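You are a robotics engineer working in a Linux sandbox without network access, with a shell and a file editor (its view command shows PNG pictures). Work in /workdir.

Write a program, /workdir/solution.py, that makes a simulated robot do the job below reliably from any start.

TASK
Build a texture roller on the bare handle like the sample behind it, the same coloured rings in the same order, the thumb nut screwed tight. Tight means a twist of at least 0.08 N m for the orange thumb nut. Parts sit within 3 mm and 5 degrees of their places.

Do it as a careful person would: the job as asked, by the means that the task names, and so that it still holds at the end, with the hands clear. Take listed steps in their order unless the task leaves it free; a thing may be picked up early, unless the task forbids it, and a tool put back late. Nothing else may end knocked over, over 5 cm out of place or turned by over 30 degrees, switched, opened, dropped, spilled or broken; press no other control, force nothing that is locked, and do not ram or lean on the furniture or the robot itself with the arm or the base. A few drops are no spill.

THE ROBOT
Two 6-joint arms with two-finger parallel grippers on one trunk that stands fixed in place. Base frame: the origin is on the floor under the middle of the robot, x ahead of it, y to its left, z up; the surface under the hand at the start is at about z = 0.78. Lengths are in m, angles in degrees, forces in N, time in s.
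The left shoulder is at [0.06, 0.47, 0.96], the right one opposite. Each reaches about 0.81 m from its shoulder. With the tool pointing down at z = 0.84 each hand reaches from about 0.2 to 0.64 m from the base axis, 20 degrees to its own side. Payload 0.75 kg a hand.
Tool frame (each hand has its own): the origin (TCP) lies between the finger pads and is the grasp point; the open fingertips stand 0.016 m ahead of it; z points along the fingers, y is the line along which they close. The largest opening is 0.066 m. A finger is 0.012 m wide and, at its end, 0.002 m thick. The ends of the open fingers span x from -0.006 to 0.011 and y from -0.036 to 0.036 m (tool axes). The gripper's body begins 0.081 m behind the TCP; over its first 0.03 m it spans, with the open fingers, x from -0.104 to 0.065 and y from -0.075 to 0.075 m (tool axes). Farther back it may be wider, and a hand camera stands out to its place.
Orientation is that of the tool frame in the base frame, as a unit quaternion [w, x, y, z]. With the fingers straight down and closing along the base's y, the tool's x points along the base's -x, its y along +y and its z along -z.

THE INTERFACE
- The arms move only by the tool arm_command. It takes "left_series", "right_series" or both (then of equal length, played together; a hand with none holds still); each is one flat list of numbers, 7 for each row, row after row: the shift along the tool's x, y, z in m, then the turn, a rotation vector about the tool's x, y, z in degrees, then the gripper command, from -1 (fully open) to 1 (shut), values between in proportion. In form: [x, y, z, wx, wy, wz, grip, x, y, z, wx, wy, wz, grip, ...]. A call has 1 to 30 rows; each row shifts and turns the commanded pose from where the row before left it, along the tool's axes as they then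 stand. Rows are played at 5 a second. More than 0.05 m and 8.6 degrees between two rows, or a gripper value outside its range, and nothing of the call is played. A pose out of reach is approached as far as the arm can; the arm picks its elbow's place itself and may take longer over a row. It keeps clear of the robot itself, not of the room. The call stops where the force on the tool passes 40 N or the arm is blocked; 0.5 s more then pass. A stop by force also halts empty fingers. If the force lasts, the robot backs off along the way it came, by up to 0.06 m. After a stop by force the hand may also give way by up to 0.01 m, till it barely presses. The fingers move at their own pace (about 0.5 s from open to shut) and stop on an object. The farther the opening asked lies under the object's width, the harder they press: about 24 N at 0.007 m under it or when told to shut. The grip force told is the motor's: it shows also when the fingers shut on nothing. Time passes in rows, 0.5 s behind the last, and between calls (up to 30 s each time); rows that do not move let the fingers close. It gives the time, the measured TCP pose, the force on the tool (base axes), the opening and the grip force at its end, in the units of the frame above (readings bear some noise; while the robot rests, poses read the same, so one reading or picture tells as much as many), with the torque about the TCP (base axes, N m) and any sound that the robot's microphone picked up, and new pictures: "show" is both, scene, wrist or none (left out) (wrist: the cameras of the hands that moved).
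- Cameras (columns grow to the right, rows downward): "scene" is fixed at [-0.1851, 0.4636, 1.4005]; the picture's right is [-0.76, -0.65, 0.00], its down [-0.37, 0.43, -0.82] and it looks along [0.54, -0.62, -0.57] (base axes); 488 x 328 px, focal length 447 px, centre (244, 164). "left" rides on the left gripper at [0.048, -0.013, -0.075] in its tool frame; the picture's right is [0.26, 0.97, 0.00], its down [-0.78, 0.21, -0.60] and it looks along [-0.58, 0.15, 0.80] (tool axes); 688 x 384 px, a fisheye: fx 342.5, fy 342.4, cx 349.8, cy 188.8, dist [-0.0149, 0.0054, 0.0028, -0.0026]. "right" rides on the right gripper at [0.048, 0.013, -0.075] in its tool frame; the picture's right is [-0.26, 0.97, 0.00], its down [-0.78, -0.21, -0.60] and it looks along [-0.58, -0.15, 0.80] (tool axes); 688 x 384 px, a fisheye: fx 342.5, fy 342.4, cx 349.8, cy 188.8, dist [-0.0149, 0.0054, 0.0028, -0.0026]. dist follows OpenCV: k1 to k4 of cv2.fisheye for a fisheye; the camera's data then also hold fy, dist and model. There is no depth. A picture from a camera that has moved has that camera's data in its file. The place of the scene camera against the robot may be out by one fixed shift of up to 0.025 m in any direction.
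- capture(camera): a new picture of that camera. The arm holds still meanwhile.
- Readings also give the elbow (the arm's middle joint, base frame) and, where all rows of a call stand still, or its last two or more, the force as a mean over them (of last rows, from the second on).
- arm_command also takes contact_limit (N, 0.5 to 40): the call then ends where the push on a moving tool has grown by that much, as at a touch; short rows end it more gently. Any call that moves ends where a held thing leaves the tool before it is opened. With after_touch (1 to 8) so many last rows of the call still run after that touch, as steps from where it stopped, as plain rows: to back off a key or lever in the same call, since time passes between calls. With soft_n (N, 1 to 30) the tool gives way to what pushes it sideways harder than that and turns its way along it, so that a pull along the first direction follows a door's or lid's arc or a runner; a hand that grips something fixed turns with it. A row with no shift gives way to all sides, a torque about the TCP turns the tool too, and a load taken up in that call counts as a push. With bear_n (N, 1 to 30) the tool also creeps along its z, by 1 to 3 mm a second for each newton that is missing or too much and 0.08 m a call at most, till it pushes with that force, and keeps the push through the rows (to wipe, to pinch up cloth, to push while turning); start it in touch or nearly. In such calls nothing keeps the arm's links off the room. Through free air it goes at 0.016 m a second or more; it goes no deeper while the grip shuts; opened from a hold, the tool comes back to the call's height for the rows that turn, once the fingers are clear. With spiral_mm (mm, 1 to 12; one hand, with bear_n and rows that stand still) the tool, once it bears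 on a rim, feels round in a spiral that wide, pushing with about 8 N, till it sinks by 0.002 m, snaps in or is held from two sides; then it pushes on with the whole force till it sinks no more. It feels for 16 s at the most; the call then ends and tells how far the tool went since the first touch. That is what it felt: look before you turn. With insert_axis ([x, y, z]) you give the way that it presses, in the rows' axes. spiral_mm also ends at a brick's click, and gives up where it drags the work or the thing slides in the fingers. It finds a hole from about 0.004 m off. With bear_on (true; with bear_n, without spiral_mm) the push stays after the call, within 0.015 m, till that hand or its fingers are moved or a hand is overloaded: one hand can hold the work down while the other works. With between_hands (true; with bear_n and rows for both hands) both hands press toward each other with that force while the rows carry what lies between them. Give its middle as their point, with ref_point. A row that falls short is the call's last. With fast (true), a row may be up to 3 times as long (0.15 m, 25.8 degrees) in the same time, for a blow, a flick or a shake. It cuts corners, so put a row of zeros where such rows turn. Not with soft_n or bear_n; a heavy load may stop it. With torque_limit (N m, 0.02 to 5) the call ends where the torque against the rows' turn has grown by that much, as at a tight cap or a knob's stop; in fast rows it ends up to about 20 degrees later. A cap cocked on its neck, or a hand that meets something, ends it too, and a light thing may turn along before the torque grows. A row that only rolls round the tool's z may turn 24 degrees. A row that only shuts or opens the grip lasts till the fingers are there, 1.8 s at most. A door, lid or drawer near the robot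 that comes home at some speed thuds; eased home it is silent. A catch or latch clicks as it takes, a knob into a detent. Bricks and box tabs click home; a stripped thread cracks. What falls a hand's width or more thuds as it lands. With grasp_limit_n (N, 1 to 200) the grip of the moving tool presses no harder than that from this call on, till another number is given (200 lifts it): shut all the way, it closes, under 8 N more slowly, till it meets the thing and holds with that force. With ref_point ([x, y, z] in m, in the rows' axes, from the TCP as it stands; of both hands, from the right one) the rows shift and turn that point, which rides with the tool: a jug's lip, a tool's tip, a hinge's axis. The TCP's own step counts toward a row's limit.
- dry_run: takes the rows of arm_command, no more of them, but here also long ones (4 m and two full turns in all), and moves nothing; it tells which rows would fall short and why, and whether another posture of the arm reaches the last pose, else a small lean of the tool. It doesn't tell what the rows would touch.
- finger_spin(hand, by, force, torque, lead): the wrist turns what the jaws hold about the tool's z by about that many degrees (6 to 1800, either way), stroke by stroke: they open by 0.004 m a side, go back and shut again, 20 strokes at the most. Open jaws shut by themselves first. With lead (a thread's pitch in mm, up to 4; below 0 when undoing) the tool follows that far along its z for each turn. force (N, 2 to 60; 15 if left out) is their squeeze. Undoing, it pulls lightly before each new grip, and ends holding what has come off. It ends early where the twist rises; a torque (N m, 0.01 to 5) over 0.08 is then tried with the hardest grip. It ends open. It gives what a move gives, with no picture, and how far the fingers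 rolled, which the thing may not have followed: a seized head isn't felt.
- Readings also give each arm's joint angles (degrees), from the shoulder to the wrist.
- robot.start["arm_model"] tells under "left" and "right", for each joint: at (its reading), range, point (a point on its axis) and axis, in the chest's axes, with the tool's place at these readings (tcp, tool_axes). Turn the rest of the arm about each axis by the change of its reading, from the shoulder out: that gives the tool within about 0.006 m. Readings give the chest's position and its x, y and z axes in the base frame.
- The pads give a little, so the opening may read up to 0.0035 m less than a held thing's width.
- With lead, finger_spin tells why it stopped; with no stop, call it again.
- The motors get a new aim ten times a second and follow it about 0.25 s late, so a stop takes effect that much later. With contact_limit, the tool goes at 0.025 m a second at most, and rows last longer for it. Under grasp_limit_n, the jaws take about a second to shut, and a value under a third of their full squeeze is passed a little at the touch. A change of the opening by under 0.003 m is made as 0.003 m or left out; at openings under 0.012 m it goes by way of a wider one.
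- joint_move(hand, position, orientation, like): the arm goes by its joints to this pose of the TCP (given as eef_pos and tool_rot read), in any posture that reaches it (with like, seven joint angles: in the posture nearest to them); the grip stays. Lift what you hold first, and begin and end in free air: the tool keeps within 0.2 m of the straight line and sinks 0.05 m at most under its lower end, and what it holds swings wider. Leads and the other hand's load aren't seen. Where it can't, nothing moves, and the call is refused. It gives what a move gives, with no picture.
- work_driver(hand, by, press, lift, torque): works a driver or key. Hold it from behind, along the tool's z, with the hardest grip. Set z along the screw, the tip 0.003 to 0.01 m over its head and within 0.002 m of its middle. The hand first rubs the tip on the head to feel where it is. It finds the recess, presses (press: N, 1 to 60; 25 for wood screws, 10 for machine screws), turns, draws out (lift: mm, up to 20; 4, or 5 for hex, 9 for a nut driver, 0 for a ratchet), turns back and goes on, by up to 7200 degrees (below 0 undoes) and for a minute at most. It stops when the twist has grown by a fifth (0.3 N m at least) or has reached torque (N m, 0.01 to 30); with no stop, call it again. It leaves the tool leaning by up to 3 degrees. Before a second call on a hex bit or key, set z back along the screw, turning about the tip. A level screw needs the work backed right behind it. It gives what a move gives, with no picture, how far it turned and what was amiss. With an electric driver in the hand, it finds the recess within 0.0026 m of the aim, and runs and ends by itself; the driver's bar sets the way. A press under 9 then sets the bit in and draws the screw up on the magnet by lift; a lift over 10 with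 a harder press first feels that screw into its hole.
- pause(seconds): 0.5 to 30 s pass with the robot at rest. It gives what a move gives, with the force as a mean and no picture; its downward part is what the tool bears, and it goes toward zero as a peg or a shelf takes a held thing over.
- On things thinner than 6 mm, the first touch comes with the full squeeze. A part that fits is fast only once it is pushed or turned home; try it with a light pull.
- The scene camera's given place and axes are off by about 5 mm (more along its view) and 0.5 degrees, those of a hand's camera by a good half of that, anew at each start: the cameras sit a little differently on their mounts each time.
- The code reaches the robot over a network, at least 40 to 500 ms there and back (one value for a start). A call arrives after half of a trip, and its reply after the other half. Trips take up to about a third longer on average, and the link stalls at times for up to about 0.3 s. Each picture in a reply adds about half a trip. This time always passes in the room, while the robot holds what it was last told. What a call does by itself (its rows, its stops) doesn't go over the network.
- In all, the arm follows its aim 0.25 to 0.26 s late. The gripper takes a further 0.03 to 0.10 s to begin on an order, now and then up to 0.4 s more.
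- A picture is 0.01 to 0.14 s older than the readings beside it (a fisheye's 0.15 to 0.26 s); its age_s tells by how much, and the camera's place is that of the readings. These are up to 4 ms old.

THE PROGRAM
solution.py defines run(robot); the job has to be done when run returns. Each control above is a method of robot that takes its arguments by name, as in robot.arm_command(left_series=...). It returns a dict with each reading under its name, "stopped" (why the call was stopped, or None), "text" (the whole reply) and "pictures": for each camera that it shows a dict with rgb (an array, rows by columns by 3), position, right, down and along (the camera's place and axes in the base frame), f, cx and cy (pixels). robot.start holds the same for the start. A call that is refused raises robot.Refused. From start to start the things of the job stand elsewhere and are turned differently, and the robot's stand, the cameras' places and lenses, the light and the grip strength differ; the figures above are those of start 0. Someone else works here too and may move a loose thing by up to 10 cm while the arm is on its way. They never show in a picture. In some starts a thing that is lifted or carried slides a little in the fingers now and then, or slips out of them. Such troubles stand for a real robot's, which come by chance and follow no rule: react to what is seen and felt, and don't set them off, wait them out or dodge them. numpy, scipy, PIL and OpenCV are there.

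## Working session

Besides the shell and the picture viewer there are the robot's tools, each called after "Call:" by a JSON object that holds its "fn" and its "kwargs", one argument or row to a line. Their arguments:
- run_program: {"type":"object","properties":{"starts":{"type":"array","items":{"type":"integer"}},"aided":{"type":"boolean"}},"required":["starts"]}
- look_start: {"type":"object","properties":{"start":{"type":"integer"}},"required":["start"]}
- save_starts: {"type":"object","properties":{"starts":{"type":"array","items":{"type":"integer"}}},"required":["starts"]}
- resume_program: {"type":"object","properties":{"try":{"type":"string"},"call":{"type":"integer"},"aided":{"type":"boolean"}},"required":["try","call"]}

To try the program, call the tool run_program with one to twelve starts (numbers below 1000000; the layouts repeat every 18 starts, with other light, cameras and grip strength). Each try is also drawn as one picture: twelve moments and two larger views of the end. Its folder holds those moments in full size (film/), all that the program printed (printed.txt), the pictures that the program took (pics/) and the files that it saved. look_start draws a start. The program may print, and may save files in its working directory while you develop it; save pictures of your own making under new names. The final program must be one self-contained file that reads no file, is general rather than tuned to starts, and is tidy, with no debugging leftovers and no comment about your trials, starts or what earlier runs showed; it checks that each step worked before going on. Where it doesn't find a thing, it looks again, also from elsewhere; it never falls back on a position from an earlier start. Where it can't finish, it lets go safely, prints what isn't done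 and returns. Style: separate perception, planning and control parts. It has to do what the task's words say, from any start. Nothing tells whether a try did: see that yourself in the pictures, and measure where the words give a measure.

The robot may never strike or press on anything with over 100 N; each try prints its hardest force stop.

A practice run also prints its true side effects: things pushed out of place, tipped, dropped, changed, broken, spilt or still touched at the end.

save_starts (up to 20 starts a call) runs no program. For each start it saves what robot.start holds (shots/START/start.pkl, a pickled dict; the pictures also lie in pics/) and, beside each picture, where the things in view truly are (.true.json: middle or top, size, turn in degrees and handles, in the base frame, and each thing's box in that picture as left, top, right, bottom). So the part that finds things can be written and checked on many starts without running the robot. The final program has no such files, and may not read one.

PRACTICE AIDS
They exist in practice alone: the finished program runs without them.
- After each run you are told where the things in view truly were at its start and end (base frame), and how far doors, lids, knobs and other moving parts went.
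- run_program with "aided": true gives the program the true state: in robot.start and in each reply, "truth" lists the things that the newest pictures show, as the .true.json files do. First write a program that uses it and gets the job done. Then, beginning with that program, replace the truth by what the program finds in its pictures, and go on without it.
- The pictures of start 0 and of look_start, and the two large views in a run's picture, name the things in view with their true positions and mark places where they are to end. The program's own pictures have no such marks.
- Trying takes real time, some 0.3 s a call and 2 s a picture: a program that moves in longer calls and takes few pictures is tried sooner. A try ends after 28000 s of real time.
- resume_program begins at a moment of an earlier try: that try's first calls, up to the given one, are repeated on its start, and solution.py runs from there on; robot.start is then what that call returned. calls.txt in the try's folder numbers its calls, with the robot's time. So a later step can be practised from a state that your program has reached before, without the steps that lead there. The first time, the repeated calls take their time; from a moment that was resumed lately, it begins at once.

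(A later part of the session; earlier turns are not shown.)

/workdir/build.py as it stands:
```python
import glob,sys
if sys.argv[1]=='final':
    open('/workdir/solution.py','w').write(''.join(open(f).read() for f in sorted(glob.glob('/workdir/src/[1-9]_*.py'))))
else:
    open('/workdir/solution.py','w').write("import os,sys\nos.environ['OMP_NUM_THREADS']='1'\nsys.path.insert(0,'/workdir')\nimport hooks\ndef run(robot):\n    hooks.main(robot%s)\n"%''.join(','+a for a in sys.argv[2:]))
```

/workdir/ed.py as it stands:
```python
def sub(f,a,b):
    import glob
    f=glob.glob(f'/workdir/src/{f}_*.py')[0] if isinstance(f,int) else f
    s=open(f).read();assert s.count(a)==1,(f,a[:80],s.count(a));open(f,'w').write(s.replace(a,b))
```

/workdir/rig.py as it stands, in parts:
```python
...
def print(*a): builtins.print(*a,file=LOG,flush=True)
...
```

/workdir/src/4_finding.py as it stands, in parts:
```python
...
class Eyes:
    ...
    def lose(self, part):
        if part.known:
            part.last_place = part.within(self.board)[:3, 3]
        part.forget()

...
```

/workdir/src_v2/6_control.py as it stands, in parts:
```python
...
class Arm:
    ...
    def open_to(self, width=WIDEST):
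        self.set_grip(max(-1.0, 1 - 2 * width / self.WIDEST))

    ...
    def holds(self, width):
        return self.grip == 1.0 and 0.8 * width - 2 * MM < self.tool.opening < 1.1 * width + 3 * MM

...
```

Call:
{"fn": "run_program", "kwargs": {
  "starts": [200,201,202,203,204,205,206,207,208,209,210,211]
}}

```text
start 200: the program ran to its end; ended at 776 s after 439 calls; force stops 0; side effects: none; picture: runs/029_start200/film.png
truly, at the start (base frame, m): square core middle [0.315, -0.041, 0.822], turned 31.0 degrees; blue texture ring middle [0.418, 0.203, 0.795], turned -90.0 degrees; yellow texture ring middle [0.496, 0.123, 0.795], turned -90.0 degrees; red texture ring middle [0.34, 0.203, 0.795], turned -90.0 degrees; green texture ring middle [0.34, 0.123, 0.795], turned -90.0 degrees; black texture ring middle [0.496, 0.203, 0.795], turned -90.0 degrees; white end disc middle [0.468, -0.257, 0.799], turned -90.0 degrees; steel washer middle [0.373, -0.193, 0.798], turned -90.0 degrees; orange thumb nut middle [0.393, -0.274, 0.796], turned -80.0 degrees; purple texture ring middle [0.418, 0.123, 0.795], turned -90.0 degrees; bare roller handle middle [0.368, -0.053, 0.84], turned -90.0 degrees; sample roller middle [0.496, -0.049, 0.842], turned -90.0 degrees; roller board middle [0.418, -0.025, 0.79], turned -90.0 degrees; black ink pad lid middle [0.643, -0.124, 0.794], turned -138.0 degrees; sponge middle [0.69, 0.185, 0.796]; black ink pad middle [0.643, -0.124, 0.787], turned -138.0 degrees
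truly, at the end (base frame, m): blue texture ring middle [0.368, 0.015, 0.818], turned 121.0 degrees; yellow texture ring middle [0.367, 0.015, 0.83], turned -149.0 degrees; red texture ring middle [0.367, 0.014, 0.842], turned -59.0 degrees; green texture ring middle [0.367, 0.014, 0.854], turned -149.0 degrees; black texture ring middle [0.367, 0.014, 0.866], turned -149.0 degrees; white end disc middle [0.367, 0.015, 0.875], turned -61.0 degrees; orange thumb nut middle [0.367, 0.015, 0.888], turned -22.0 degrees; purple texture ring middle [0.417, 0.122, 0.795], turned -90.0 degrees; black marker middle [0.603, -0.298, 0.788], turned -137.0 degrees; bare roller handle middle [0.366, -0.053, 0.84], turned -91.0 degrees; roller board middle [0.416, -0.026, 0.79], turned -90.0 degrees

start 201: the program ran to its end; ended at 645 s after 419 calls; force stops 0; side effects: none; picture: runs/029_start201/film.png
truly, at the start (base frame, m): square core middle [0.26, -0.03, 0.822], turned 41.0 degrees; blue texture ring middle [0.368, 0.153, 0.795], turned -90.0 degrees; yellow texture ring middle [0.446, 0.073, 0.795], turned -90.0 degrees; red texture ring middle [0.29, 0.153, 0.795], turned -90.0 degrees; green texture ring middle [0.29, 0.073, 0.795], turned -90.0 degrees; black texture ring middle [0.446, 0.153, 0.795], turned -90.0 degrees; white end disc middle [0.418, -0.307, 0.799], turned -90.0 degrees; steel washer middle [0.323, -0.243, 0.798], turned -90.0 degrees; orange thumb nut middle [0.387, -0.379, 0.787], turned 165.0 degrees; sample roller middle [0.446, -0.099, 0.842], turned -90.0 degrees; purple texture ring middle [0.368, 0.073, 0.795], turned -90.0 degrees; bare roller handle middle [0.318, -0.103, 0.84], turned -90.0 degrees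; roller board middle [0.368, -0.075, 0.79], turned -90.0 degrees; black ink pad lid middle [0.593, -0.174, 0.794], turned -138.0 degrees; black ink pad middle [0.593, -0.174, 0.787], turned -138.0 degrees; sponge middle [0.64, 0.135, 0.796]
truly, at the end (base frame, m): square core middle [0.317, -0.036, 0.84], turned 61.0 degrees; blue texture ring middle [0.317, -0.036, 0.818], turned -28.0 degrees; yellow texture ring middle [0.317, -0.036, 0.83], turned 61.0 degrees; red texture ring middle [0.317, -0.036, 0.842], turned 61.0 degrees; green texture ring middle [0.317, -0.036, 0.854], turned -29.0 degrees; black texture ring middle [0.317, -0.036, 0.866], turned -119.0 degrees; white end disc middle [0.317, -0.036, 0.875], turned -60.0 degrees; orange thumb nut middle [0.317, -0.036, 0.888], turned -150.0 degrees; black marker middle [0.553, -0.348, 0.788], turned -137.0 degrees; bare roller handle middle [0.317, -0.103, 0.84], turned -90.0 degrees; purple texture ring middle [0.368, 0.073, 0.795], turned -90.0 degrees; roller board middle [0.367, -0.075, 0.79], turned -90.0 degrees; ochre paint tube cap middle [0.613, -0.29, 0.799], turned 118.0 degrees; sample roller middle [0.445, -0.099, 0.842], turned -90.0 degrees; white paper scrap middle [0.604, -0.246, 0.78], its own corners [[0.57, -0.242, 0.78], [0.578, -0.306, 0.78], [0.633, -0.23, 0.78], [0.633, -0.203, 0.78]], 100% lying open; black ink pad lid middle [0.593, -0.174, 0.794], turned -138.0 degrees

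start 202: the program ran to its end; ended at 963 s after 593 calls; force stops 0; side effects: none; picture: runs/029_start202/film.png
truly, at the start (base frame, m): square core middle [0.419, -0.22, 0.813], turned -89.0 degrees; blue texture ring middle [0.518, 0.303, 0.795], turned -90.0 degrees; yellow texture ring middle [0.596, 0.223, 0.795], turned -90.0 degrees; red texture ring middle [0.44, 0.303, 0.795], turned -90.0 degrees; green texture ring middle [0.44, 0.223, 0.795], turned -90.0 degrees; black texture ring middle [0.596, 0.303, 0.795], turned -90.0 degrees; white end disc middle [0.568, -0.157, 0.799], turned -90.0 degrees; steel washer middle [0.473, -0.093, 0.798], turned -90.0 degrees; orange thumb nut middle [0.485, -0.268, 0.787], turned -38.0 degrees; bare roller handle middle [0.468, 0.047, 0.84], turned -90.0 degrees; roller board middle [0.518, 0.075, 0.79], turned -90.0 degrees; purple texture ring middle [0.518, 0.223, 0.795], turned -90.0 degrees; sample roller middle [0.596, 0.051, 0.842], turned -90.0 degrees
truly, at the end (base frame, m): blue texture ring middle [0.466, 0.115, 0.818], turned -135.0 degrees; yellow texture ring middle [0.466, 0.115, 0.83], turned -135.0 degrees; red texture ring middle [0.467, 0.115, 0.842], turned -136.0 degrees; green texture ring middle [0.466, 0.115, 0.854], turned -136.0 degrees; black texture ring middle [0.466, 0.115, 0.866], turned -46.0 degrees; white end disc middle [0.467, 0.114, 0.875], turned -119.0 degrees; orange thumb nut middle [0.467, 0.115, 0.888], turned -113.0 degrees; purple texture ring middle [0.517, 0.222, 0.795], turned -90.0 degrees; bare roller handle middle [0.466, 0.047, 0.84], turned -91.0 degrees
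Trying again, as the left hand is held up.

start 203: the program ran to its end; ended at 890 s after 588 calls; force stops 0; side effects: none; picture: runs/029_start203/film.png
truly, at the start (base frame, m): square core middle [0.555, -0.304, 0.813], turned -44.0 degrees; blue texture ring middle [0.518, 0.253, 0.795], turned -90.0 degrees; yellow texture ring middle [0.596, 0.173, 0.795], turned -90.0 degrees; red texture ring middle [0.44, 0.253, 0.795], turned -90.0 degrees; green texture ring middle [0.44, 0.173, 0.795], turned -90.0 degrees; black texture ring middle [0.596, 0.253, 0.795], turned -90.0 degrees; white end disc middle [0.568, -0.207, 0.799], turned -90.0 degrees; steel washer middle [0.473, -0.143, 0.798], turned -90.0 degrees; orange thumb nut middle [0.424, -0.33, 0.787], turned -137.0 degrees; bare roller handle middle [0.468, -0.003, 0.84], turned -90.0 degrees; purple texture ring middle [0.518, 0.173, 0.795], turned -90.0 degrees; roller board middle [0.518, 0.025, 0.79], turned -90.0 degrees; sample roller middle [0.596, 0.001, 0.842], turned -90.0 degrees; black marker middle [0.703, -0.248, 0.788], turned -137.0 degrees
truly, at the end (base frame, m): blue texture ring middle [0.466, 0.064, 0.818], turned -142.0 degrees; yellow texture ring middle [0.466, 0.064, 0.83], turned -142.0 degrees; red texture ring middle [0.466, 0.064, 0.842], turned -52.0 degrees; green texture ring middle [0.466, 0.064, 0.854], turned -142.0 degrees; black texture ring middle [0.466, 0.064, 0.866], turned -142.0 degrees; white end disc middle [0.466, 0.064, 0.875], turned 179.0 degrees; steel washer middle [0.466, 0.064, 0.879], turned -161.0 degrees; orange thumb nut middle [0.466, 0.064, 0.888], turned 134.0 degrees; purple texture ring middle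 [0.517, 0.172, 0.795], turned -91.0 degrees
Trying again, as the right hand cannot reach its goal.

start 204: the program ran to its end; ended at 688 s after 443 calls; force stops 0; side effects: none; picture: runs/029_start204/film.png
truly, at the start (base frame, m): square core middle [0.342, -0.246, 0.822], turned -39.0 degrees; blue texture ring middle [0.368, 0.203, 0.795], turned -90.0 degrees; yellow texture ring middle [0.446, 0.123, 0.795], turned -90.0 degrees; red texture ring middle [0.29, 0.203, 0.795], turned -90.0 degrees; green texture ring middle [0.29, 0.123, 0.795], turned -90.0 degrees; black texture ring middle [0.446, 0.203, 0.795], turned -90.0 degrees; white end disc middle [0.418, -0.257, 0.799], turned -90.0 degrees; steel washer middle [0.323, -0.193, 0.798], turned -90.0 degrees; orange thumb nut middle [0.375, -0.324, 0.787], turned -23.0 degrees; bare roller handle middle [0.318, -0.053, 0.84], turned -90.0 degrees; sample roller middle [0.446, -0.049, 0.842], turned -90.0 degrees; purple texture ring middle [0.368, 0.123, 0.795], turned -90.0 degrees; roller board middle [0.368, -0.025, 0.79], turned -90.0 degrees; black marker middle [0.553, -0.298, 0.788], turned -137.0 degrees; ochre paint tube cap middle [0.613, -0.24, 0.799], turned 118.0 degrees; white paper scrap middle [0.604, -0.196, 0.78], its own corners [[0.57, -0.192, 0.78], [0.578, -0.256, 0.78], [0.633, -0.18, 0.78], [0.633, -0.153, 0.78]], 100% lying open
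truly, at the end (base frame, m): blue texture ring middle [0.317, 0.015, 0.818], turned -134.0 degrees; yellow texture ring middle [0.317, 0.015, 0.83], turned -134.0 degrees; red texture ring middle [0.317, 0.015, 0.842], turned -44.0 degrees; green texture ring middle [0.317, 0.015, 0.854], turned -134.0 degrees; black texture ring middle [0.317, 0.015, 0.866], turned -134.0 degrees; white end disc middle [0.317, 0.015, 0.875], turned -89.0 degrees; orange thumb nut middle [0.317, 0.014, 0.888], turned 80.0 degrees; purple texture ring middle [0.367, 0.122, 0.795], turned -90.0 degrees; black marker middle [0.553, -0.298, 0.788], turned -137.0 degrees; bare roller handle middle [0.317, -0.053, 0.84], turned -91.0 degrees; ochre paint tube cap middle [0.613, -0.24, 0.799], turned 118.0 degrees; roller board middle [0.367, -0.026, 0.79], turned -90.0 degrees; white paper scrap middle [0.604, -0.196, 0.78], its own corners [[0.57, -0.192, 0.78], [0.578, -0.256, 0.78], [0.633, -0.18, 0.78], [0.633, -0.153, 0.78]], 100% lying open

start 205: the program ran to its end; ended at 808 s after 491 calls; force stops 0; side effects: none; picture: runs/029_start205/film.png
truly, at the start (base frame, m): square core middle [0.363, -0.2, 0.822], turned 52.0 degrees; blue texture ring middle [0.468, 0.253, 0.795], turned -90.0 degrees; yellow texture ring middle [0.546, 0.173, 0.795], turned -90.0 degrees; red texture ring middle [0.39, 0.253, 0.795], turned -90.0 degrees; green texture ring middle [0.39, 0.173, 0.795], turned -90.0 degrees; black texture ring middle [0.546, 0.253, 0.795], turned -90.0 degrees; white end disc middle [0.518, -0.207, 0.799], turned -90.0 degrees; steel washer middle [0.423, -0.143, 0.798], turned -90.0 degrees; orange thumb nut middle [0.546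, -0.275, 0.787], turned 27.0 degrees; purple texture ring middle [0.468, 0.173, 0.795], turned -90.0 degrees; bare roller handle middle [0.418, -0.003, 0.84], turned -90.0 degrees; roller board middle [0.468, 0.025, 0.79], turned -90.0 degrees; sample roller middle [0.546, 0.001, 0.842], turned -90.0 degrees
truly, at the end (base frame, m): blue texture ring middle [0.418, 0.065, 0.818], turned -179.0 degrees; yellow texture ring middle [0.418, 0.065, 0.83], turned -179.0 degrees; red texture ring middle [0.418, 0.065, 0.842], turned -179.0 degrees; green texture ring middle [0.418, 0.065, 0.854], turned -179.0 degrees; black texture ring middle [0.418, 0.065, 0.866], turned -179.0 degrees; white end disc middle [0.418, 0.065, 0.875], turned 166.0 degrees; orange thumb nut middle [0.418, 0.065, 0.888], turned -20.0 degrees; purple texture ring middle [0.468, 0.173, 0.795], turned -90.0 degrees

start 206: the program ran to its end; ended at 836 s after 530 calls; force stops 0; side effects: none; picture: runs/029_start206/film.png
truly, at the start (base frame, m): square core middle [0.267, 0.035, 0.822], turned -105.0 degrees; blue texture ring middle [0.368, 0.303, 0.795], turned -90.0 degrees; yellow texture ring middle [0.446, 0.223, 0.795], turned -90.0 degrees; red texture ring middle [0.29, 0.303, 0.795], turned -90.0 degrees; green texture ring middle [0.29, 0.223, 0.795], turned -90.0 degrees; black texture ring middle [0.446, 0.303, 0.795], turned -90.0 degrees; white end disc middle [0.418, -0.157, 0.799], turned -90.0 degrees; steel washer middle [0.323, -0.093, 0.798], turned -90.0 degrees; orange thumb nut middle [0.341, -0.175, 0.796], turned 47.0 degrees; sample roller middle [0.446, 0.051, 0.842], turned -90.0 degrees; purple texture ring middle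 [0.368, 0.223, 0.795], turned -90.0 degrees; roller board middle [0.368, 0.075, 0.79], turned -90.0 degrees; bare roller handle middle [0.318, 0.047, 0.84], turned -90.0 degrees; sponge middle [0.64, 0.285, 0.796]; black ink pad lid middle [0.593, -0.024, 0.794], turned -138.0 degrees; black ink pad middle [0.593, -0.024, 0.787], turned -138.0 degrees
truly, at the end (base frame, m): blue texture ring middle [0.318, 0.117, 0.818], turned -153.0 degrees; yellow texture ring middle [0.318, 0.117, 0.83], turned -153.0 degrees; red texture ring middle [0.318, 0.117, 0.842], turned -153.0 degrees; green texture ring middle [0.317, 0.117, 0.854], turned -152.0 degrees; black texture ring middle [0.318, 0.117, 0.866], turned -153.0 degrees; white end disc middle [0.317, 0.117, 0.875], turned 150.0 degrees; orange thumb nut middle [0.317, 0.117, 0.888], turned 136.0 degrees; purple texture ring middle [0.367, 0.224, 0.795], turned -91.0 degrees; sample roller middle [0.444, 0.052, 0.842], turned -90.0 degrees; roller board middle [0.366, 0.076, 0.79], turned -91.0 degrees; bare roller handle middle [0.316, 0.049, 0.84], turned -91.0 degrees; black marker middle [0.553, -0.198, 0.788], turned -137.0 degrees; sponge middle [0.64, 0.285, 0.796]
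Trying again, as the core is no longer where it was.
Trying again, as the nut has not gone over the axle.

start 207: the program ran to its end; ended at 692 s after 436 calls; force stops 0; side effects: none; picture: runs/029_start207/film.png
truly, at the start (base frame, m): square core middle [0.288, -0.23, 0.822], turned 126.0 degrees; blue texture ring middle [0.368, 0.253, 0.795], turned -90.0 degrees; yellow texture ring middle [0.446, 0.173, 0.795], turned -90.0 degrees; red texture ring middle [0.29, 0.253, 0.795], turned -90.0 degrees; green texture ring middle [0.29, 0.173, 0.795], turned -90.0 degrees; black texture ring middle [0.446, 0.253, 0.795], turned -90.0 degrees; white end disc middle [0.418, -0.207, 0.799], turned -90.0 degrees; steel washer middle [0.323, -0.143, 0.798], turned -90.0 degrees; orange thumb nut middle [0.42, -0.305, 0.787], turned 102.0 degrees; bare roller handle middle [0.318, -0.003, 0.84], turned -90.0 degrees; sample roller middle [0.446, 0.001, 0.842], turned -90.0 degrees; purple texture ring middle [0.368, 0.173, 0.795], turned -90.0 degrees; roller board middle [0.368, 0.025, 0.79], turned -90.0 degrees; black marker middle [0.553, -0.248, 0.788], turned -137.0 degrees; ochre paint tube cap middle [0.613, -0.19, 0.799], turned 118.0 degrees; white paper scrap middle [0.604, -0.146, 0.78], its own corners [[0.57, -0.142, 0.78], [0.578, -0.206, 0.78], [0.633, -0.13, 0.78], [0.633, -0.103, 0.78]], 100% lying open
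truly, at the end (base frame, m): blue texture ring middle [0.317, 0.065, 0.818], turned -153.0 degrees; yellow texture ring middle [0.317, 0.065, 0.83], turned -153.0 degrees; red texture ring middle [0.317, 0.065, 0.842], turned -63.0 degrees; green texture ring middle [0.317, 0.065, 0.854], turned -153.0 degrees; black texture ring middle [0.317, 0.065, 0.866], turned -153.0 degrees; white end disc middle [0.317, 0.065, 0.875], turned -79.0 degrees; orange thumb nut middle [0.318, 0.065, 0.888], turned -63.0 degrees; purple texture ring middle [0.368, 0.172, 0.795], turned -90.0 degrees; black marker middle [0.553, -0.248, 0.788], turned -137.0 degrees; sample roller middle [0.445, 0.0, 0.842], turned -90.0 degrees; ochre paint tube cap middle [0.613, -0.19, 0.799], turned 118.0 degrees; roller board middle [0.367, 0.024, 0.79], turned -90.0 degrees; bare roller handle middle [0.317, -0.003, 0.84], turned -90.0 degrees; sponge middle [0.64, 0.235, 0.796]

start 208: the program ran to its end; ended at 711 s after 398 calls; force stops 0; side effects: none; picture: runs/029_start208/film.png
truly, at the start (base frame, m): square core middle [0.386, -0.005, 0.822], turned -65.0 degrees; blue texture ring middle [0.368, 0.203, 0.795], turned -90.0 degrees; yellow texture ring middle [0.446, 0.123, 0.795], turned -90.0 degrees; red texture ring middle [0.29, 0.203, 0.795], turned -90.0 degrees; green texture ring middle [0.29, 0.123, 0.795], turned -90.0 degrees; black texture ring middle [0.446, 0.203, 0.795], turned -90.0 degrees; white end disc middle [0.418, -0.257, 0.799], turned -90.0 degrees; steel washer middle [0.323, -0.193, 0.798], turned -90.0 degrees; orange thumb nut middle [0.341, -0.338, 0.787], turned -159.0 degrees; sample roller middle [0.446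, -0.049, 0.842], turned -90.0 degrees; purple texture ring middle [0.368, 0.123, 0.795], turned -90.0 degrees; bare roller handle middle [0.318, -0.053, 0.84], turned -90.0 degrees; roller board middle [0.368, -0.025, 0.79], turned -90.0 degrees; black marker middle [0.553, -0.298, 0.788], turned -137.0 degrees; black ink pad lid middle [0.593, -0.124, 0.794], turned -138.0 degrees; ochre paint tube cap middle [0.613, -0.24, 0.799], turned 118.0 degrees
truly, at the end (base frame, m): blue texture ring middle [0.317, 0.015, 0.818], turned 165.0 degrees; yellow texture ring middle [0.317, 0.015, 0.83], turned 165.0 degrees; red texture ring middle [0.317, 0.015, 0.842], turned -105.0 degrees; green texture ring middle [0.317, 0.015, 0.854], turned 165.0 degrees; black texture ring middle [0.317, 0.015, 0.866], turned 165.0 degrees; white end disc middle [0.317, 0.014, 0.875], turned -10.0 degrees; orange thumb nut middle [0.318, 0.015, 0.888], turned -58.0 degrees; purple texture ring middle [0.368, 0.123, 0.795], turned -90.0 degrees; black marker middle [0.553, -0.298, 0.788], turned -137.0 degrees; bare roller handle middle [0.317, -0.053, 0.84], turned -91.0 degrees; ochre paint tube cap middle [0.613, -0.24, 0.799], turned 118.0 degrees; white paper scrap middle [0.604, -0.196, 0.78], its own corners [[0.57, -0.192, 0.78], [0.578, -0.256, 0.78], [0.633, -0.18, 0.78], [0.633, -0.153, 0.78]], 100% lying open; roller board middle [0.367, -0.026, 0.79], turned -90.0 degrees; sample roller middle [0.445, -0.05, 0.842], turned -90.0 degrees; paint palette middle [0.675, -0.354, 0.788], turned -89.0 degrees
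Trying again, as the core is no longer where it was.
Trying again, as the left arm was stopped: stopped in row 3 (left hand): the held thing left the tool; the commanded pose is now the measured one.
Leaving out a view, as the left arm was stopped: stopped in row 1 (left hand): the held thing left the tool; the commanded pose is now the measured one.

start 209: the program ran to its end; ended at 943 s after 626 calls; force stops 0; side effects: none; picture: runs/029_start209/film.png
truly, at the start (base frame, m): square core middle [0.416, -0.095, 0.822], turned -98.0 degrees; blue texture ring middle [0.518, 0.353, 0.795], turned -90.0 degrees; yellow texture ring middle [0.596, 0.273, 0.795], turned -90.0 degrees; red texture ring middle [0.44, 0.353, 0.795], turned -90.0 degrees; green texture ring middle [0.44, 0.273, 0.795], turned -90.0 degrees; black texture ring middle [0.596, 0.353, 0.795], turned -90.0 degrees; white end disc middle [0.568, -0.107, 0.799], turned -90.0 degrees; steel washer middle [0.473, -0.043, 0.798], turned -90.0 degrees; orange thumb nut middle [0.465, -0.235, 0.787], turned -71.0 degrees; bare roller handle middle [0.468, 0.097, 0.84], turned -90.0 degrees; roller board middle [0.518, 0.125, 0.79], turned -90.0 degrees; sample roller middle [0.596, 0.101, 0.842], turned -90.0 degrees; purple texture ring middle [0.518, 0.273, 0.795], turned -90.0 degrees
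truly, at the end (base frame, m): blue texture ring middle [0.468, 0.165, 0.818], turned -126.0 degrees; yellow texture ring middle [0.468, 0.165, 0.83], turned -126.0 degrees; red texture ring middle [0.468, 0.165, 0.842], turned -126.0 degrees; green texture ring middle [0.468, 0.165, 0.854], turned -126.0 degrees; black texture ring middle [0.468, 0.165, 0.866], turned -126.0 degrees; white end disc middle [0.468, 0.165, 0.875], turned -102.0 degrees; orange thumb nut middle [0.468, 0.165, 0.888], turned 91.0 degrees; purple texture ring middle [0.518, 0.272, 0.795], turned -90.0 degrees; bare roller handle middle [0.467, 0.097, 0.84], turned -91.0 degrees; roller board middle [0.517, 0.124, 0.79], turned -90.0 degrees; sample roller middle [0.595, 0.1, 0.842], turned -90.0 degrees
Trying again, as the left hand is held up.
Trying again, as the left hand is held up.
Trying again, as the left hand is held up.

start 210: the program ran to its end; ended at 771 s after 455 calls; force stops 0; side effects: none; picture: runs/029_start210/film.png
truly, at the start (base frame, m): square core middle [0.392, -0.309, 0.793], turned -88.0 degrees; blue texture ring middle [0.468, 0.253, 0.795], turned -90.0 degrees; yellow texture ring middle [0.546, 0.173, 0.795], turned -90.0 degrees; red texture ring middle [0.39, 0.253, 0.795], turned -90.0 degrees; green texture ring middle [0.39, 0.173, 0.795], turned -90.0 degrees; black texture ring middle [0.546, 0.253, 0.795], turned -90.0 degrees; white end disc middle [0.518, -0.207, 0.799], turned -90.0 degrees; steel washer middle [0.423, -0.143, 0.798], turned -90.0 degrees; orange thumb nut middle [0.423, -0.207, 0.796], turned -90.0 degrees; bare roller handle middle [0.418, -0.003, 0.84], turned -90.0 degrees; purple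 texture ring middle [0.468, 0.173, 0.795], turned -90.0 degrees; roller board middle [0.468, 0.025, 0.79], turned -90.0 degrees; sample roller middle [0.546, 0.001, 0.842], turned -90.0 degrees; black marker middle [0.653, -0.248, 0.788], turned -137.0 degrees
truly, at the end (base frame, m): blue texture ring middle [0.417, 0.064, 0.818], turned 177.0 degrees; yellow texture ring middle [0.417, 0.064, 0.83], turned 177.0 degrees; red texture ring middle [0.417, 0.064, 0.842], turned 177.0 degrees; green texture ring middle [0.417, 0.064, 0.854], turned -93.0 degrees; black texture ring middle [0.417, 0.064, 0.866], turned 177.0 degrees; white end disc middle [0.417, 0.064, 0.875], turned -149.0 degrees; orange thumb nut middle [0.417, 0.064, 0.888], turned 120.0 degrees; purple texture ring middle [0.467, 0.172, 0.795], turned -90.0 degrees

start 211: the program ran to its end; ended at 930 s after 496 calls; force stops 0; side effects: none; picture: runs/029_start211/film.png
truly, at the start (base frame, m): square core middle [0.353, -0.067, 0.822], turned 92.0 degrees; blue texture ring middle [0.468, 0.303, 0.795], turned -90.0 degrees; yellow texture ring middle [0.546, 0.223, 0.795], turned -90.0 degrees; red texture ring middle [0.39, 0.303, 0.795], turned -90.0 degrees; green texture ring middle [0.39, 0.223, 0.795], turned -90.0 degrees; black texture ring middle [0.546, 0.303, 0.795], turned -90.0 degrees; white end disc middle [0.518, -0.157, 0.799], turned -90.0 degrees; steel washer middle [0.423, -0.093, 0.798], turned -90.0 degrees; orange thumb nut middle [0.527, -0.227, 0.787], turned 23.0 degrees; bare roller handle middle [0.418, 0.047, 0.84], turned -90.0 degrees; roller board middle [0.468, 0.075, 0.79], turned -90.0 degrees; purple texture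 ring middle [0.468, 0.223, 0.795], turned -90.0 degrees; sample roller middle [0.546, 0.051, 0.842], turned -90.0 degrees; black marker middle [0.653, -0.198, 0.788], turned -137.0 degrees; ochre paint tube cap middle [0.713, -0.14, 0.799], turned 118.0 degrees; white paper scrap middle [0.704, -0.096, 0.78], its own corners [[0.67, -0.092, 0.78], [0.678, -0.156, 0.78], [0.733, -0.08, 0.78], [0.733, -0.053, 0.78]], 100% lying open
truly, at the end (base frame, m): blue texture ring middle [0.416, 0.115, 0.818], turned -138.0 degrees; yellow texture ring middle [0.416, 0.115, 0.83], turned -138.0 degrees; red texture ring middle [0.416, 0.115, 0.842], turned -138.0 degrees; green texture ring middle [0.416, 0.114, 0.854], turned -138.0 degrees; black texture ring middle [0.416, 0.114, 0.866], turned -138.0 degrees; white end disc middle [0.416, 0.115, 0.875], turned -138.0 degrees; orange thumb nut middle [0.416, 0.115, 0.888], turned 143.0 degrees; purple texture ring middle [0.467, 0.222, 0.795], turned -91.0 degrees; bare roller handle middle [0.415, 0.047, 0.84], turned -91.0 degrees; roller board middle [0.465, 0.074, 0.79], turned -91.0 degrees; sample roller middle [0.543, 0.049, 0.842], turned -91.0 degrees
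```

```bash
cd /workdir && ls runs/029_start208 runs/029_start208/film; ls runs/029_start208/pics | wc -l; tail -5 runs/029_start208/calls.txt; cat runs/029_start208/printed.txt; du -sh runs; df -h /workdir | tail -1
```

```text
runs/029_start208:
calls.txt
film
film.png
pics
printed.txt
solution.py

runs/029_start208/film:
00_0s.png
01_28s.png
02_72s.png
03_99s.png
04_123s.png
05_158s.png
06_227s.png
07_284s.png
08_355s.png
09_441s.png
10_617s.png
11_711s.png
152
394 700.4 s arm_command
395 700.6 s capture
396 703.0 s arm_command
397 709.0 s arm_command
398 710.6 s arm_command
Trying again, as the core is no longer where it was.
Trying again, as the left arm was stopped: stopped in row 3 (left hand): the held thing left the tool; the commanded pose is now the measured one.
Leaving out a view, as the left arm was stopped: stopped in row 1 (left hand): the held thing left the tool; the commanded pose is now the measured one.
8.0G	runs
/dev/vda        252G  9.7G   72G  12% /
```

View /workdir/runs/029_start208/film.png

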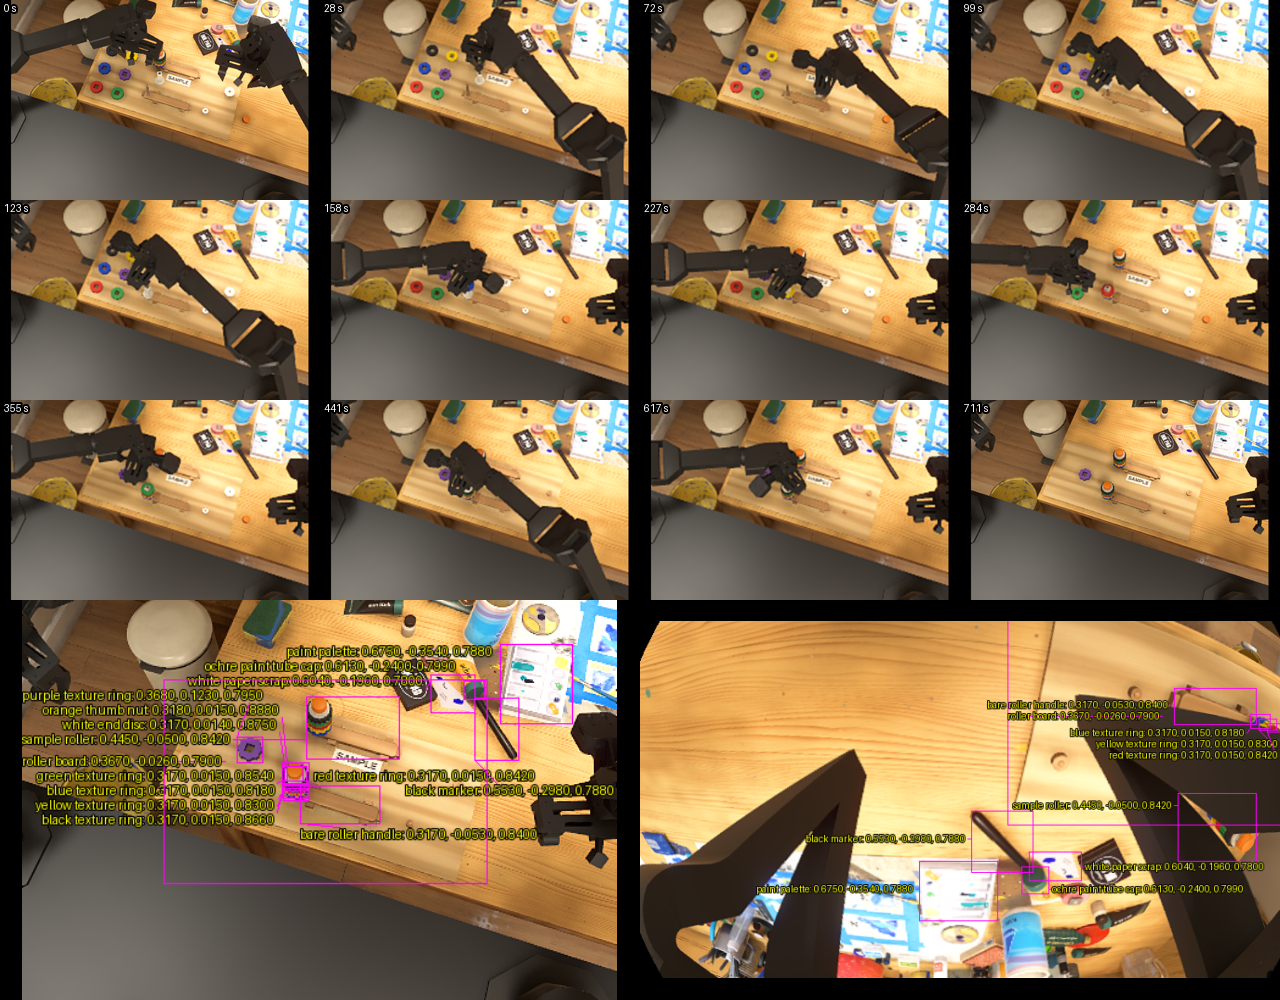

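```bash
cd /workdir && python - <<'E'
from ed import sub
sub(7,'''        """Forget a part that has left the fingers."""
        if part.held and not self.arms[part.parent.hand].holds(part.kind.width):
            self.eyes.lose(part)
''','''        """Forget a part that has left the fingers."""
        arm = self.arms[part.parent.hand] if part.held else None
        if arm and not arm.holds(part.kind.width):
            print(f'The {part.name} has slipped out of the fingers.')
            self.eyes.lose(part)
            arm.open_to(part.kind.opening)
''')
E
python build.py dev
```

```text
(no output)
```

Call:
{"fn": "run_program", "kwargs": {
  "starts": [203,209,202,208],
  "aided": true
}}

```text
start 203: the program ran to its end; ended at 790 s after 519 calls; force stops 0; side effects: none; picture: runs/030_start203/film.png
truly, at the start (base frame, m): square core middle [0.555, -0.304, 0.813], turned -44.0 degrees; blue texture ring middle [0.518, 0.253, 0.795], turned -90.0 degrees; yellow texture ring middle [0.596, 0.173, 0.795], turned -90.0 degrees; red texture ring middle [0.44, 0.253, 0.795], turned -90.0 degrees; green texture ring middle [0.44, 0.173, 0.795], turned -90.0 degrees; black texture ring middle [0.596, 0.253, 0.795], turned -90.0 degrees; white end disc middle [0.568, -0.207, 0.799], turned -90.0 degrees; steel washer middle [0.473, -0.143, 0.798], turned -90.0 degrees; orange thumb nut middle [0.424, -0.33, 0.787], turned -137.0 degrees; bare roller handle middle [0.468, -0.003, 0.84], turned -90.0 degrees; purple texture ring middle [0.518, 0.173, 0.795], turned -90.0 degrees; roller board middle [0.518, 0.025, 0.79], turned -90.0 degrees; sample roller middle [0.596, 0.001, 0.842], turned -90.0 degrees; black marker middle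 [0.703, -0.248, 0.788], turned -137.0 degrees
truly, at the end (base frame, m): blue texture ring middle [0.467, 0.065, 0.818], turned -137.0 degrees; yellow texture ring middle [0.467, 0.065, 0.83], turned -137.0 degrees; red texture ring middle [0.467, 0.065, 0.842], turned -47.0 degrees; green texture ring middle [0.467, 0.065, 0.854], turned -137.0 degrees; black texture ring middle [0.467, 0.065, 0.866], turned -137.0 degrees; white end disc middle [0.468, 0.065, 0.875], turned -106.0 degrees; orange thumb nut middle [0.467, 0.065, 0.888], turned 90.0 degrees; purple texture ring middle [0.518, 0.173, 0.795], turned -90.0 degrees
375 Trying again, as the left hand is held up.
519 end cpu 84

start 209: the program ran to its end; ended at 825 s after 520 calls; force stops 0; side effects: none; picture: runs/030_start209/film.png
truly, at the start (base frame, m): square core middle [0.416, -0.095, 0.822], turned -98.0 degrees; blue texture ring middle [0.518, 0.353, 0.795], turned -90.0 degrees; yellow texture ring middle [0.596, 0.273, 0.795], turned -90.0 degrees; red texture ring middle [0.44, 0.353, 0.795], turned -90.0 degrees; green texture ring middle [0.44, 0.273, 0.795], turned -90.0 degrees; black texture ring middle [0.596, 0.353, 0.795], turned -90.0 degrees; white end disc middle [0.568, -0.107, 0.799], turned -90.0 degrees; steel washer middle [0.473, -0.043, 0.798], turned -90.0 degrees; orange thumb nut middle [0.465, -0.235, 0.787], turned -71.0 degrees; bare roller handle middle [0.468, 0.097, 0.84], turned -90.0 degrees; roller board middle [0.518, 0.125, 0.79], turned -90.0 degrees; sample roller middle [0.596, 0.101, 0.842], turned -90.0 degrees; purple texture ring middle [0.518, 0.273, 0.795], turned -90.0 degrees
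truly, at the end (base frame, m): blue texture ring middle [0.466, 0.166, 0.818], turned -124.0 degrees; yellow texture ring middle [0.466, 0.167, 0.83], turned -124.0 degrees; red texture ring middle [0.466, 0.167, 0.842], turned -124.0 degrees; green texture ring middle [0.466, 0.167, 0.854], turned -124.0 degrees; black texture ring middle [0.466, 0.167, 0.866], turned -124.0 degrees; white end disc middle [0.466, 0.166, 0.875], turned -120.0 degrees; orange thumb nut middle [0.467, 0.166, 0.888], turned 79.0 degrees; purple texture ring middle [0.517, 0.274, 0.795], turned -90.0 degrees; bare roller handle middle [0.466, 0.099, 0.84], turned -91.0 degrees; roller board middle [0.516, 0.126, 0.79], turned -90.0 degrees; sample roller middle [0.594, 0.101, 0.842], turned -90.0 degrees
520 end cpu 78

start 202: the program ran to its end; ended at 925 s after 559 calls; force stops 0; side effects: none; picture: runs/030_start202/film.png
truly, at the start (base frame, m): square core middle [0.419, -0.22, 0.813], turned -89.0 degrees; blue texture ring middle [0.518, 0.303, 0.795], turned -90.0 degrees; yellow texture ring middle [0.596, 0.223, 0.795], turned -90.0 degrees; red texture ring middle [0.44, 0.303, 0.795], turned -90.0 degrees; green texture ring middle [0.44, 0.223, 0.795], turned -90.0 degrees; black texture ring middle [0.596, 0.303, 0.795], turned -90.0 degrees; white end disc middle [0.568, -0.157, 0.799], turned -90.0 degrees; steel washer middle [0.473, -0.093, 0.798], turned -90.0 degrees; orange thumb nut middle [0.485, -0.268, 0.787], turned -38.0 degrees; bare roller handle middle [0.468, 0.047, 0.84], turned -90.0 degrees; roller board middle [0.518, 0.075, 0.79], turned -90.0 degrees; purple texture ring middle [0.518, 0.223, 0.795], turned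 -90.0 degrees; sample roller middle [0.596, 0.051, 0.842], turned -90.0 degrees
truly, at the end (base frame, m): blue texture ring middle [0.466, 0.116, 0.818], turned -147.0 degrees; yellow texture ring middle [0.466, 0.116, 0.83], turned -147.0 degrees; red texture ring middle [0.466, 0.116, 0.842], turned -147.0 degrees; green texture ring middle [0.466, 0.116, 0.854], turned -147.0 degrees; black texture ring middle [0.466, 0.116, 0.866], turned -57.0 degrees; white end disc middle [0.466, 0.115, 0.875], turned -132.0 degrees; orange thumb nut middle [0.465, 0.115, 0.888], turned -158.0 degrees; purple texture ring middle [0.517, 0.222, 0.795], turned -91.0 degrees; bare roller handle middle [0.464, 0.047, 0.84], turned -91.0 degrees; roller board middle [0.515, 0.074, 0.79], turned -91.0 degrees
187 Trying again, as the left hand is held up.
355 Trying again, as the washer has swung in the fingers.
559 end cpu 104

start 208: the program ran to its end; ended at 707 s after 424 calls; force stops 0; side effects: none; picture: runs/030_start208/film.png
truly, at the start (base frame, m): square core middle [0.386, -0.005, 0.822], turned -65.0 degrees; blue texture ring middle [0.368, 0.203, 0.795], turned -90.0 degrees; yellow texture ring middle [0.446, 0.123, 0.795], turned -90.0 degrees; red texture ring middle [0.29, 0.203, 0.795], turned -90.0 degrees; green texture ring middle [0.29, 0.123, 0.795], turned -90.0 degrees; black texture ring middle [0.446, 0.203, 0.795], turned -90.0 degrees; white end disc middle [0.418, -0.257, 0.799], turned -90.0 degrees; steel washer middle [0.323, -0.193, 0.798], turned -90.0 degrees; orange thumb nut middle [0.341, -0.338, 0.787], turned -159.0 degrees; sample roller middle [0.446, -0.049, 0.842], turned -90.0 degrees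; purple texture ring middle [0.368, 0.123, 0.795], turned -90.0 degrees; bare roller handle middle [0.318, -0.053, 0.84], turned -90.0 degrees; roller board middle [0.368, -0.025, 0.79], turned -90.0 degrees; black marker middle [0.553, -0.298, 0.788], turned -137.0 degrees; black ink pad lid middle [0.593, -0.124, 0.794], turned -138.0 degrees; ochre paint tube cap middle [0.613, -0.24, 0.799], turned 118.0 degrees
truly, at the end (base frame, m): blue texture ring middle [0.317, 0.014, 0.818], turned -153.0 degrees; yellow texture ring middle [0.317, 0.014, 0.83], turned -153.0 degrees; red texture ring middle [0.317, 0.014, 0.842], turned -63.0 degrees; green texture ring middle [0.317, 0.014, 0.854], turned -153.0 degrees; black texture ring middle [0.317, 0.014, 0.866], turned -153.0 degrees; white end disc middle [0.317, 0.015, 0.875], turned -60.0 degrees; orange thumb nut middle [0.317, 0.015, 0.888], turned -145.0 degrees; purple texture ring middle [0.368, 0.123, 0.795], turned -90.0 degrees; black marker middle [0.553, -0.298, 0.788], turned -137.0 degrees; bare roller handle middle [0.316, -0.053, 0.84], turned -91.0 degrees; ochre paint tube cap middle [0.613, -0.24, 0.799], turned 118.0 degrees; white paper scrap middle [0.604, -0.196, 0.78], its own corners [[0.57, -0.192, 0.78], [0.578, -0.256, 0.78], [0.633, -0.18, 0.78], [0.633, -0.153, 0.78]], 100% lying open; roller board middle [0.366, -0.026, 0.79], turned -90.0 degrees; sample roller middle [0.444, -0.05, 0.842], turned -90.0 degrees; paint palette middle [0.675, -0.354, 0.788], turned -89.0 degrees
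424 end cpu 61
```

```bash
cd /workdir && ./lg 030_start203 356 384 | cut -c1-190; awk '$1>=362 && $1<=375' runs/030_start203/steps.txt | cut -c1-100; echo; ./lg 030_start202 168 197 | cut -c1-190;  awk '$1>=174 && $1<=187' runs/030_start202/steps.txt | cut -c1-100; echo; ./lg 030_start202 338 366 | cut -c1-190
```

```text
358 settled 3 [0.3 0.5 -0.9] q[46 40 57 -0 70 -15]
359 watch True nut[left] [-49.8 40.3] z108.0 yaw-150 tilt0.6 axle[0.2 0.4] inhand[4.2 0 17.7] b1.01 fix0.61 TRUE [-50 40] z[108 123] yaw74.0 tilt0
375 PRINT Trying again, as the left hand is held up.
375 lift_and_look nut
377 watch True nut[left] [-49.9 39.1] z118.3 yaw-151 tilt0.6 axle[0.2 -0.9] inhand[4.1 0 17.9] b0.91 fix0.61 TRUE [-50 39] z[119 133] yaw74.0 tilt0
377 travel left [462 78 929] yaw-43 lean10
379 watch True nut[left] [-49.3 39.7] z116.7 yaw-135 tilt0.8 axle[0.7 -0.3] inhand[4.2 0.2 17.7] b0.94 fix0.54 TRUE [-49 39] z[117 131] yaw90.0 tilt1
380 settled 0 [0.5 -0.3 0.6] q[46 40 57 -2 70 2]
381 watch True nut[left] [-49.4 39.7] z109.5 yaw-135 tilt0.5 axle[0.6 -0.4] inhand[4.3 0.1 17.6] b0.94 fix0.54 TRUE [-50 40] z[110 124] yaw90.0 tilt0
362 left [-0.8  0.9  7.2] lag [0.9 0.3 3.9] F [-3.2, 3.6, -2.5]
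363 left [ 0.6 -0.2  7.6] lag [0.2 0.6 0.9] F [7.1, -6.6, 1.7]
364 left [0.2 0.  8.5] lag [ 0.1  0.5 -2.5] F [-2.8, 2.1, 1.0]
365 left [ 0.8 -0.5  8.3] lag [-0.5  0.9 -4.8] F [-7.5, 8.0, -1.1]
366 left [-0.3  0.5  5.4] lag [-0.   0.1 -4.3] F [-8.9, 8.9, -0.4]
367 left [-0.3  0.8  3.4] lag [ 0.1 -0.5 -4.8] F [-8.2, 8.1, 0.1]
368 left [ 1.3 -1.   3.3] lag [-1.1  0.7 -7.2] F [4.3, -2.9, 3.4]
369 left [ 1.6 -1.2  3. ] lag [-2.2  1.5 -9.2] F [-2.4, 2.5, 5.2]
370 left [ 1.9 -1.4  2.9] lag [ -3.4   2.5 -11.4] F [8.6, -6.9, 10.0]
371 left [ 1.3 -1.4  2.9] lag [ -4.    3.5 -11.3] F [9.1, -9.3, 10.5]
372 left [ 0.9 -1.4  2.9] lag [ -4.4   4.4 -13.5] F [6.8, -6.9, 10.0]
373 left [-1.1 -1.1  3.3] lag [ -3.1   5.1 -15.9] F [1.8, -2.1, 9.0]
374 left [ 0.4 -0.7  3. ] lag [ -3.7   5.5 -18. ] F [5.5, -5.5, 11.8]
375 left [ 0.3 -0.6  5.9] lag [ 0.  -0.  -2.9] F [-7.8, 7.7, -0.9]

168 settled 0 [-0.3 0.7 -0.8] q[41 43 51 -0 88 -27]
169 watch True red[left] [-50.5 41 ] z108.2 yaw-46 tilt0.2 axle[-0.4 0.6] inhand[3.7 0 20.1] b0.88 fix0.64 TRUE [-51 41] z[108 120] yaw-149.0 tilt0
187 PRINT Trying again, as the left hand is held up.
187 lift_and_look red
189 watch True red[left] [-52.9 41.7] z106.9 yaw-46 tilt0.8 axle[-3.1 1.2] inhand[3.7 0 20.1] b0.86 fix0.62 TRUE [-53 42] z[107 120] yaw-149.0 tilt1
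189 travel left [480 114 931] yaw-71 lean0
191 watch True red[left] [-52.1 40.3] z120.8 yaw-46 tilt0.7 axle[-2.4 -0.2] inhand[3.7 0 20.1] b0.91 fix0.65 TRUE [-52 40] z[120 133] yaw-149.0 tilt1
193 settled 1 [0 -0.7 0.8] q[41 43 50 -0 88 -28]
194 watch True red[left] [-50 39.7] z110.0 yaw-47 tilt0.3 axle[-0.2 -0.9] inhand[3.7 0 20.1] b0.91 fix0.63 TRUE [-50 40] z[110 122] yaw-150.0 tilt0
174 left [-0.5 -0.2 22.9] lag [ 1.9  0.9 -4.7] F [-0.3, 0.0, 1.8]
175 left [ 0.1 -0.5 22.1] lag [ 1.8  1.3 -6.4] F [1.3, -1.1, 3.3]
176 left [-0.9  1.5 16.6] lag [ 2.5 -0.  -3.5] F [-3.1, 3.4, 1.2]
177 left [ 0.8 -0.1 13.7] lag [ 1.5  0.5 -3. ] F [3.7, -3.7, 2.0]
178 left [ 1.  -0.1 10.9] lag [ 0.9  0.5 -2.8] F [4.7, -2.1, 1.6]
179 left [ 1.1 -0.1  9.7] lag [ 0.2  0.6 -4. ] F [3.0, -2.6, 3.0]
180 left [ 0.2 -0.2  6.9] lag [ 0.3  0.6 -3.8] F [2.4, -2.0, 3.0]
181 left [-0.2  0.   7. ] lag [ 0.5  0.5 -6.3] F [-8.8, 6.5, 1.5]
182 left [0.  0.  6.8] lag [ 0.4  0.5 -8.7] F [-3.4, 3.4, 4.9]
183 left [ 0.7 -0.5  6.7] lag [ -0.2   0.9 -11.1] F [0.4, 0.0, 8.8]
184 left [ 1.1 -0.5  6.6] lag [ -0.9   1.1 -13.5] F [1.7, -1.0, 11.5]
185 left [ 1.6 -0.5  6.3] lag [ -2.    1.3 -15.6] F [6.0, -4.5, 15.0]
186 left [ 1.2 -0.5  6.3] lag [ -2.6   1.4 -18.1] F [-4.7, 3.6, 11.5]
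187 left [ 0.8 -0.7  6.1] lag [0.3 0.3 0.2] F [9.9, -9.6, 5.5]

340 settled 14 [0.9 0.4 -0.4] q[40 34 71 0 66 -1]
341 watch True disc[left] [-48.7 41.2] z94.1 yaw-45 tilt0.5 axle[0.7 0.6] inhand[3.5 0.1 17 ] b0.90 fix0.65 TRUE [-49 41] z[94 100] yaw-134.0 tilt1
344 watch True disc[handle] [-49.4 40.3] z83.1 yaw-0 tilt0.5 axle[-0 -0.5] b0.88 fix0.65 TRUE [-50 40] z[83 88] yaw-133.0 tilt0
344 MOUNTED disc[handle] [-49.4 40.3] z83.1 yaw-0 tilt0.5 axle[-0 -0.5] TRUE [-50 40] z[83 88] yaw-133.0 tilt0 cpu 73
344 pick washer
344 hold 6.6 right [484 -92 811] yaw45 lean20 -> 5.5 board [-96 -24 0] yaw15 lean0 tool [432 52 803] yaw60 lean20
345 travel right [484 -92 856] yaw45 lean20
348 watch True washer[board] [-44.8 -168.2] z8.3 yaw0 tilt0.3 b1.01 fix0.66 TRUE [-46 -168] z[8 11] yaw-90.0 tilt0
348 hold 6.7 right [483 -92 811] yaw45 lean20 -> 5.5 board [-96 -24 0] yaw15 lean0 tool [432 52 803] yaw60 lean20
350 watch True washer[board] [-44.5 -168 ] z8.0 yaw1 tilt0.3 b0.84 fix0.71 TRUE [-46 -168] z[8 11] yaw-90.0 tilt0
350 settled 0 [0 -0.6 6.1] q[41 37 82 2 42 -6]
352 settled 1 [-0.3 -0 -0.1] q[42 39 82 1 40 -6]
353 shut 18.4
353 set_down washer [-96 -24 0] yaw15 lean0
353 travel right [433 54 832] yaw60 lean21
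355 watch True washer[right] [-88.6 -13.1] z47.4 yaw9 tilt31.5 inhand[-7.2 0 3 ] b0.84 fix0.63 TRUE [-93 -21] z[33 36] yaw-76.0 tilt1
355 PRINT Trying again, as the washer has swung in the fingers.
355 lift_and_look washer
357 watch True washer[right] [-95.5 -23.7] z92.6 yaw15 tilt3.3 inhand[7.1 0.1 11.4] b0.86 fix0.71 TRUE [-95 -22] z[91 95] yaw-76.0 tilt2
357 set_down washer [-96 -24 0] yaw15 lean0
357 travel right [434 55 832] yaw60 lean22
359 watch True washer[right] [-94.3 -23.2] z35.2 yaw15 tilt0.1 inhand[7 0.2 11.6] b0.72 fix0.65 TRUE [-94 -22] z[33 37] yaw-76.0 tilt2
359 settled 0 [1.7 0.7 15 ] q[55 52 53 1 54 -6]
363 settled 3 [0.3 -0.7 0 ] q[55 54 55 1 50 -7]
364 pick washer
364 hold 4.0 left [435 55 805] yaw60 lean0 -> 0.4 handle [0 0 95] yaw-105 lean0 tool [481 114 900] yaw-60 lean0
365 travel left [435 55 850] yaw60 lean0
```

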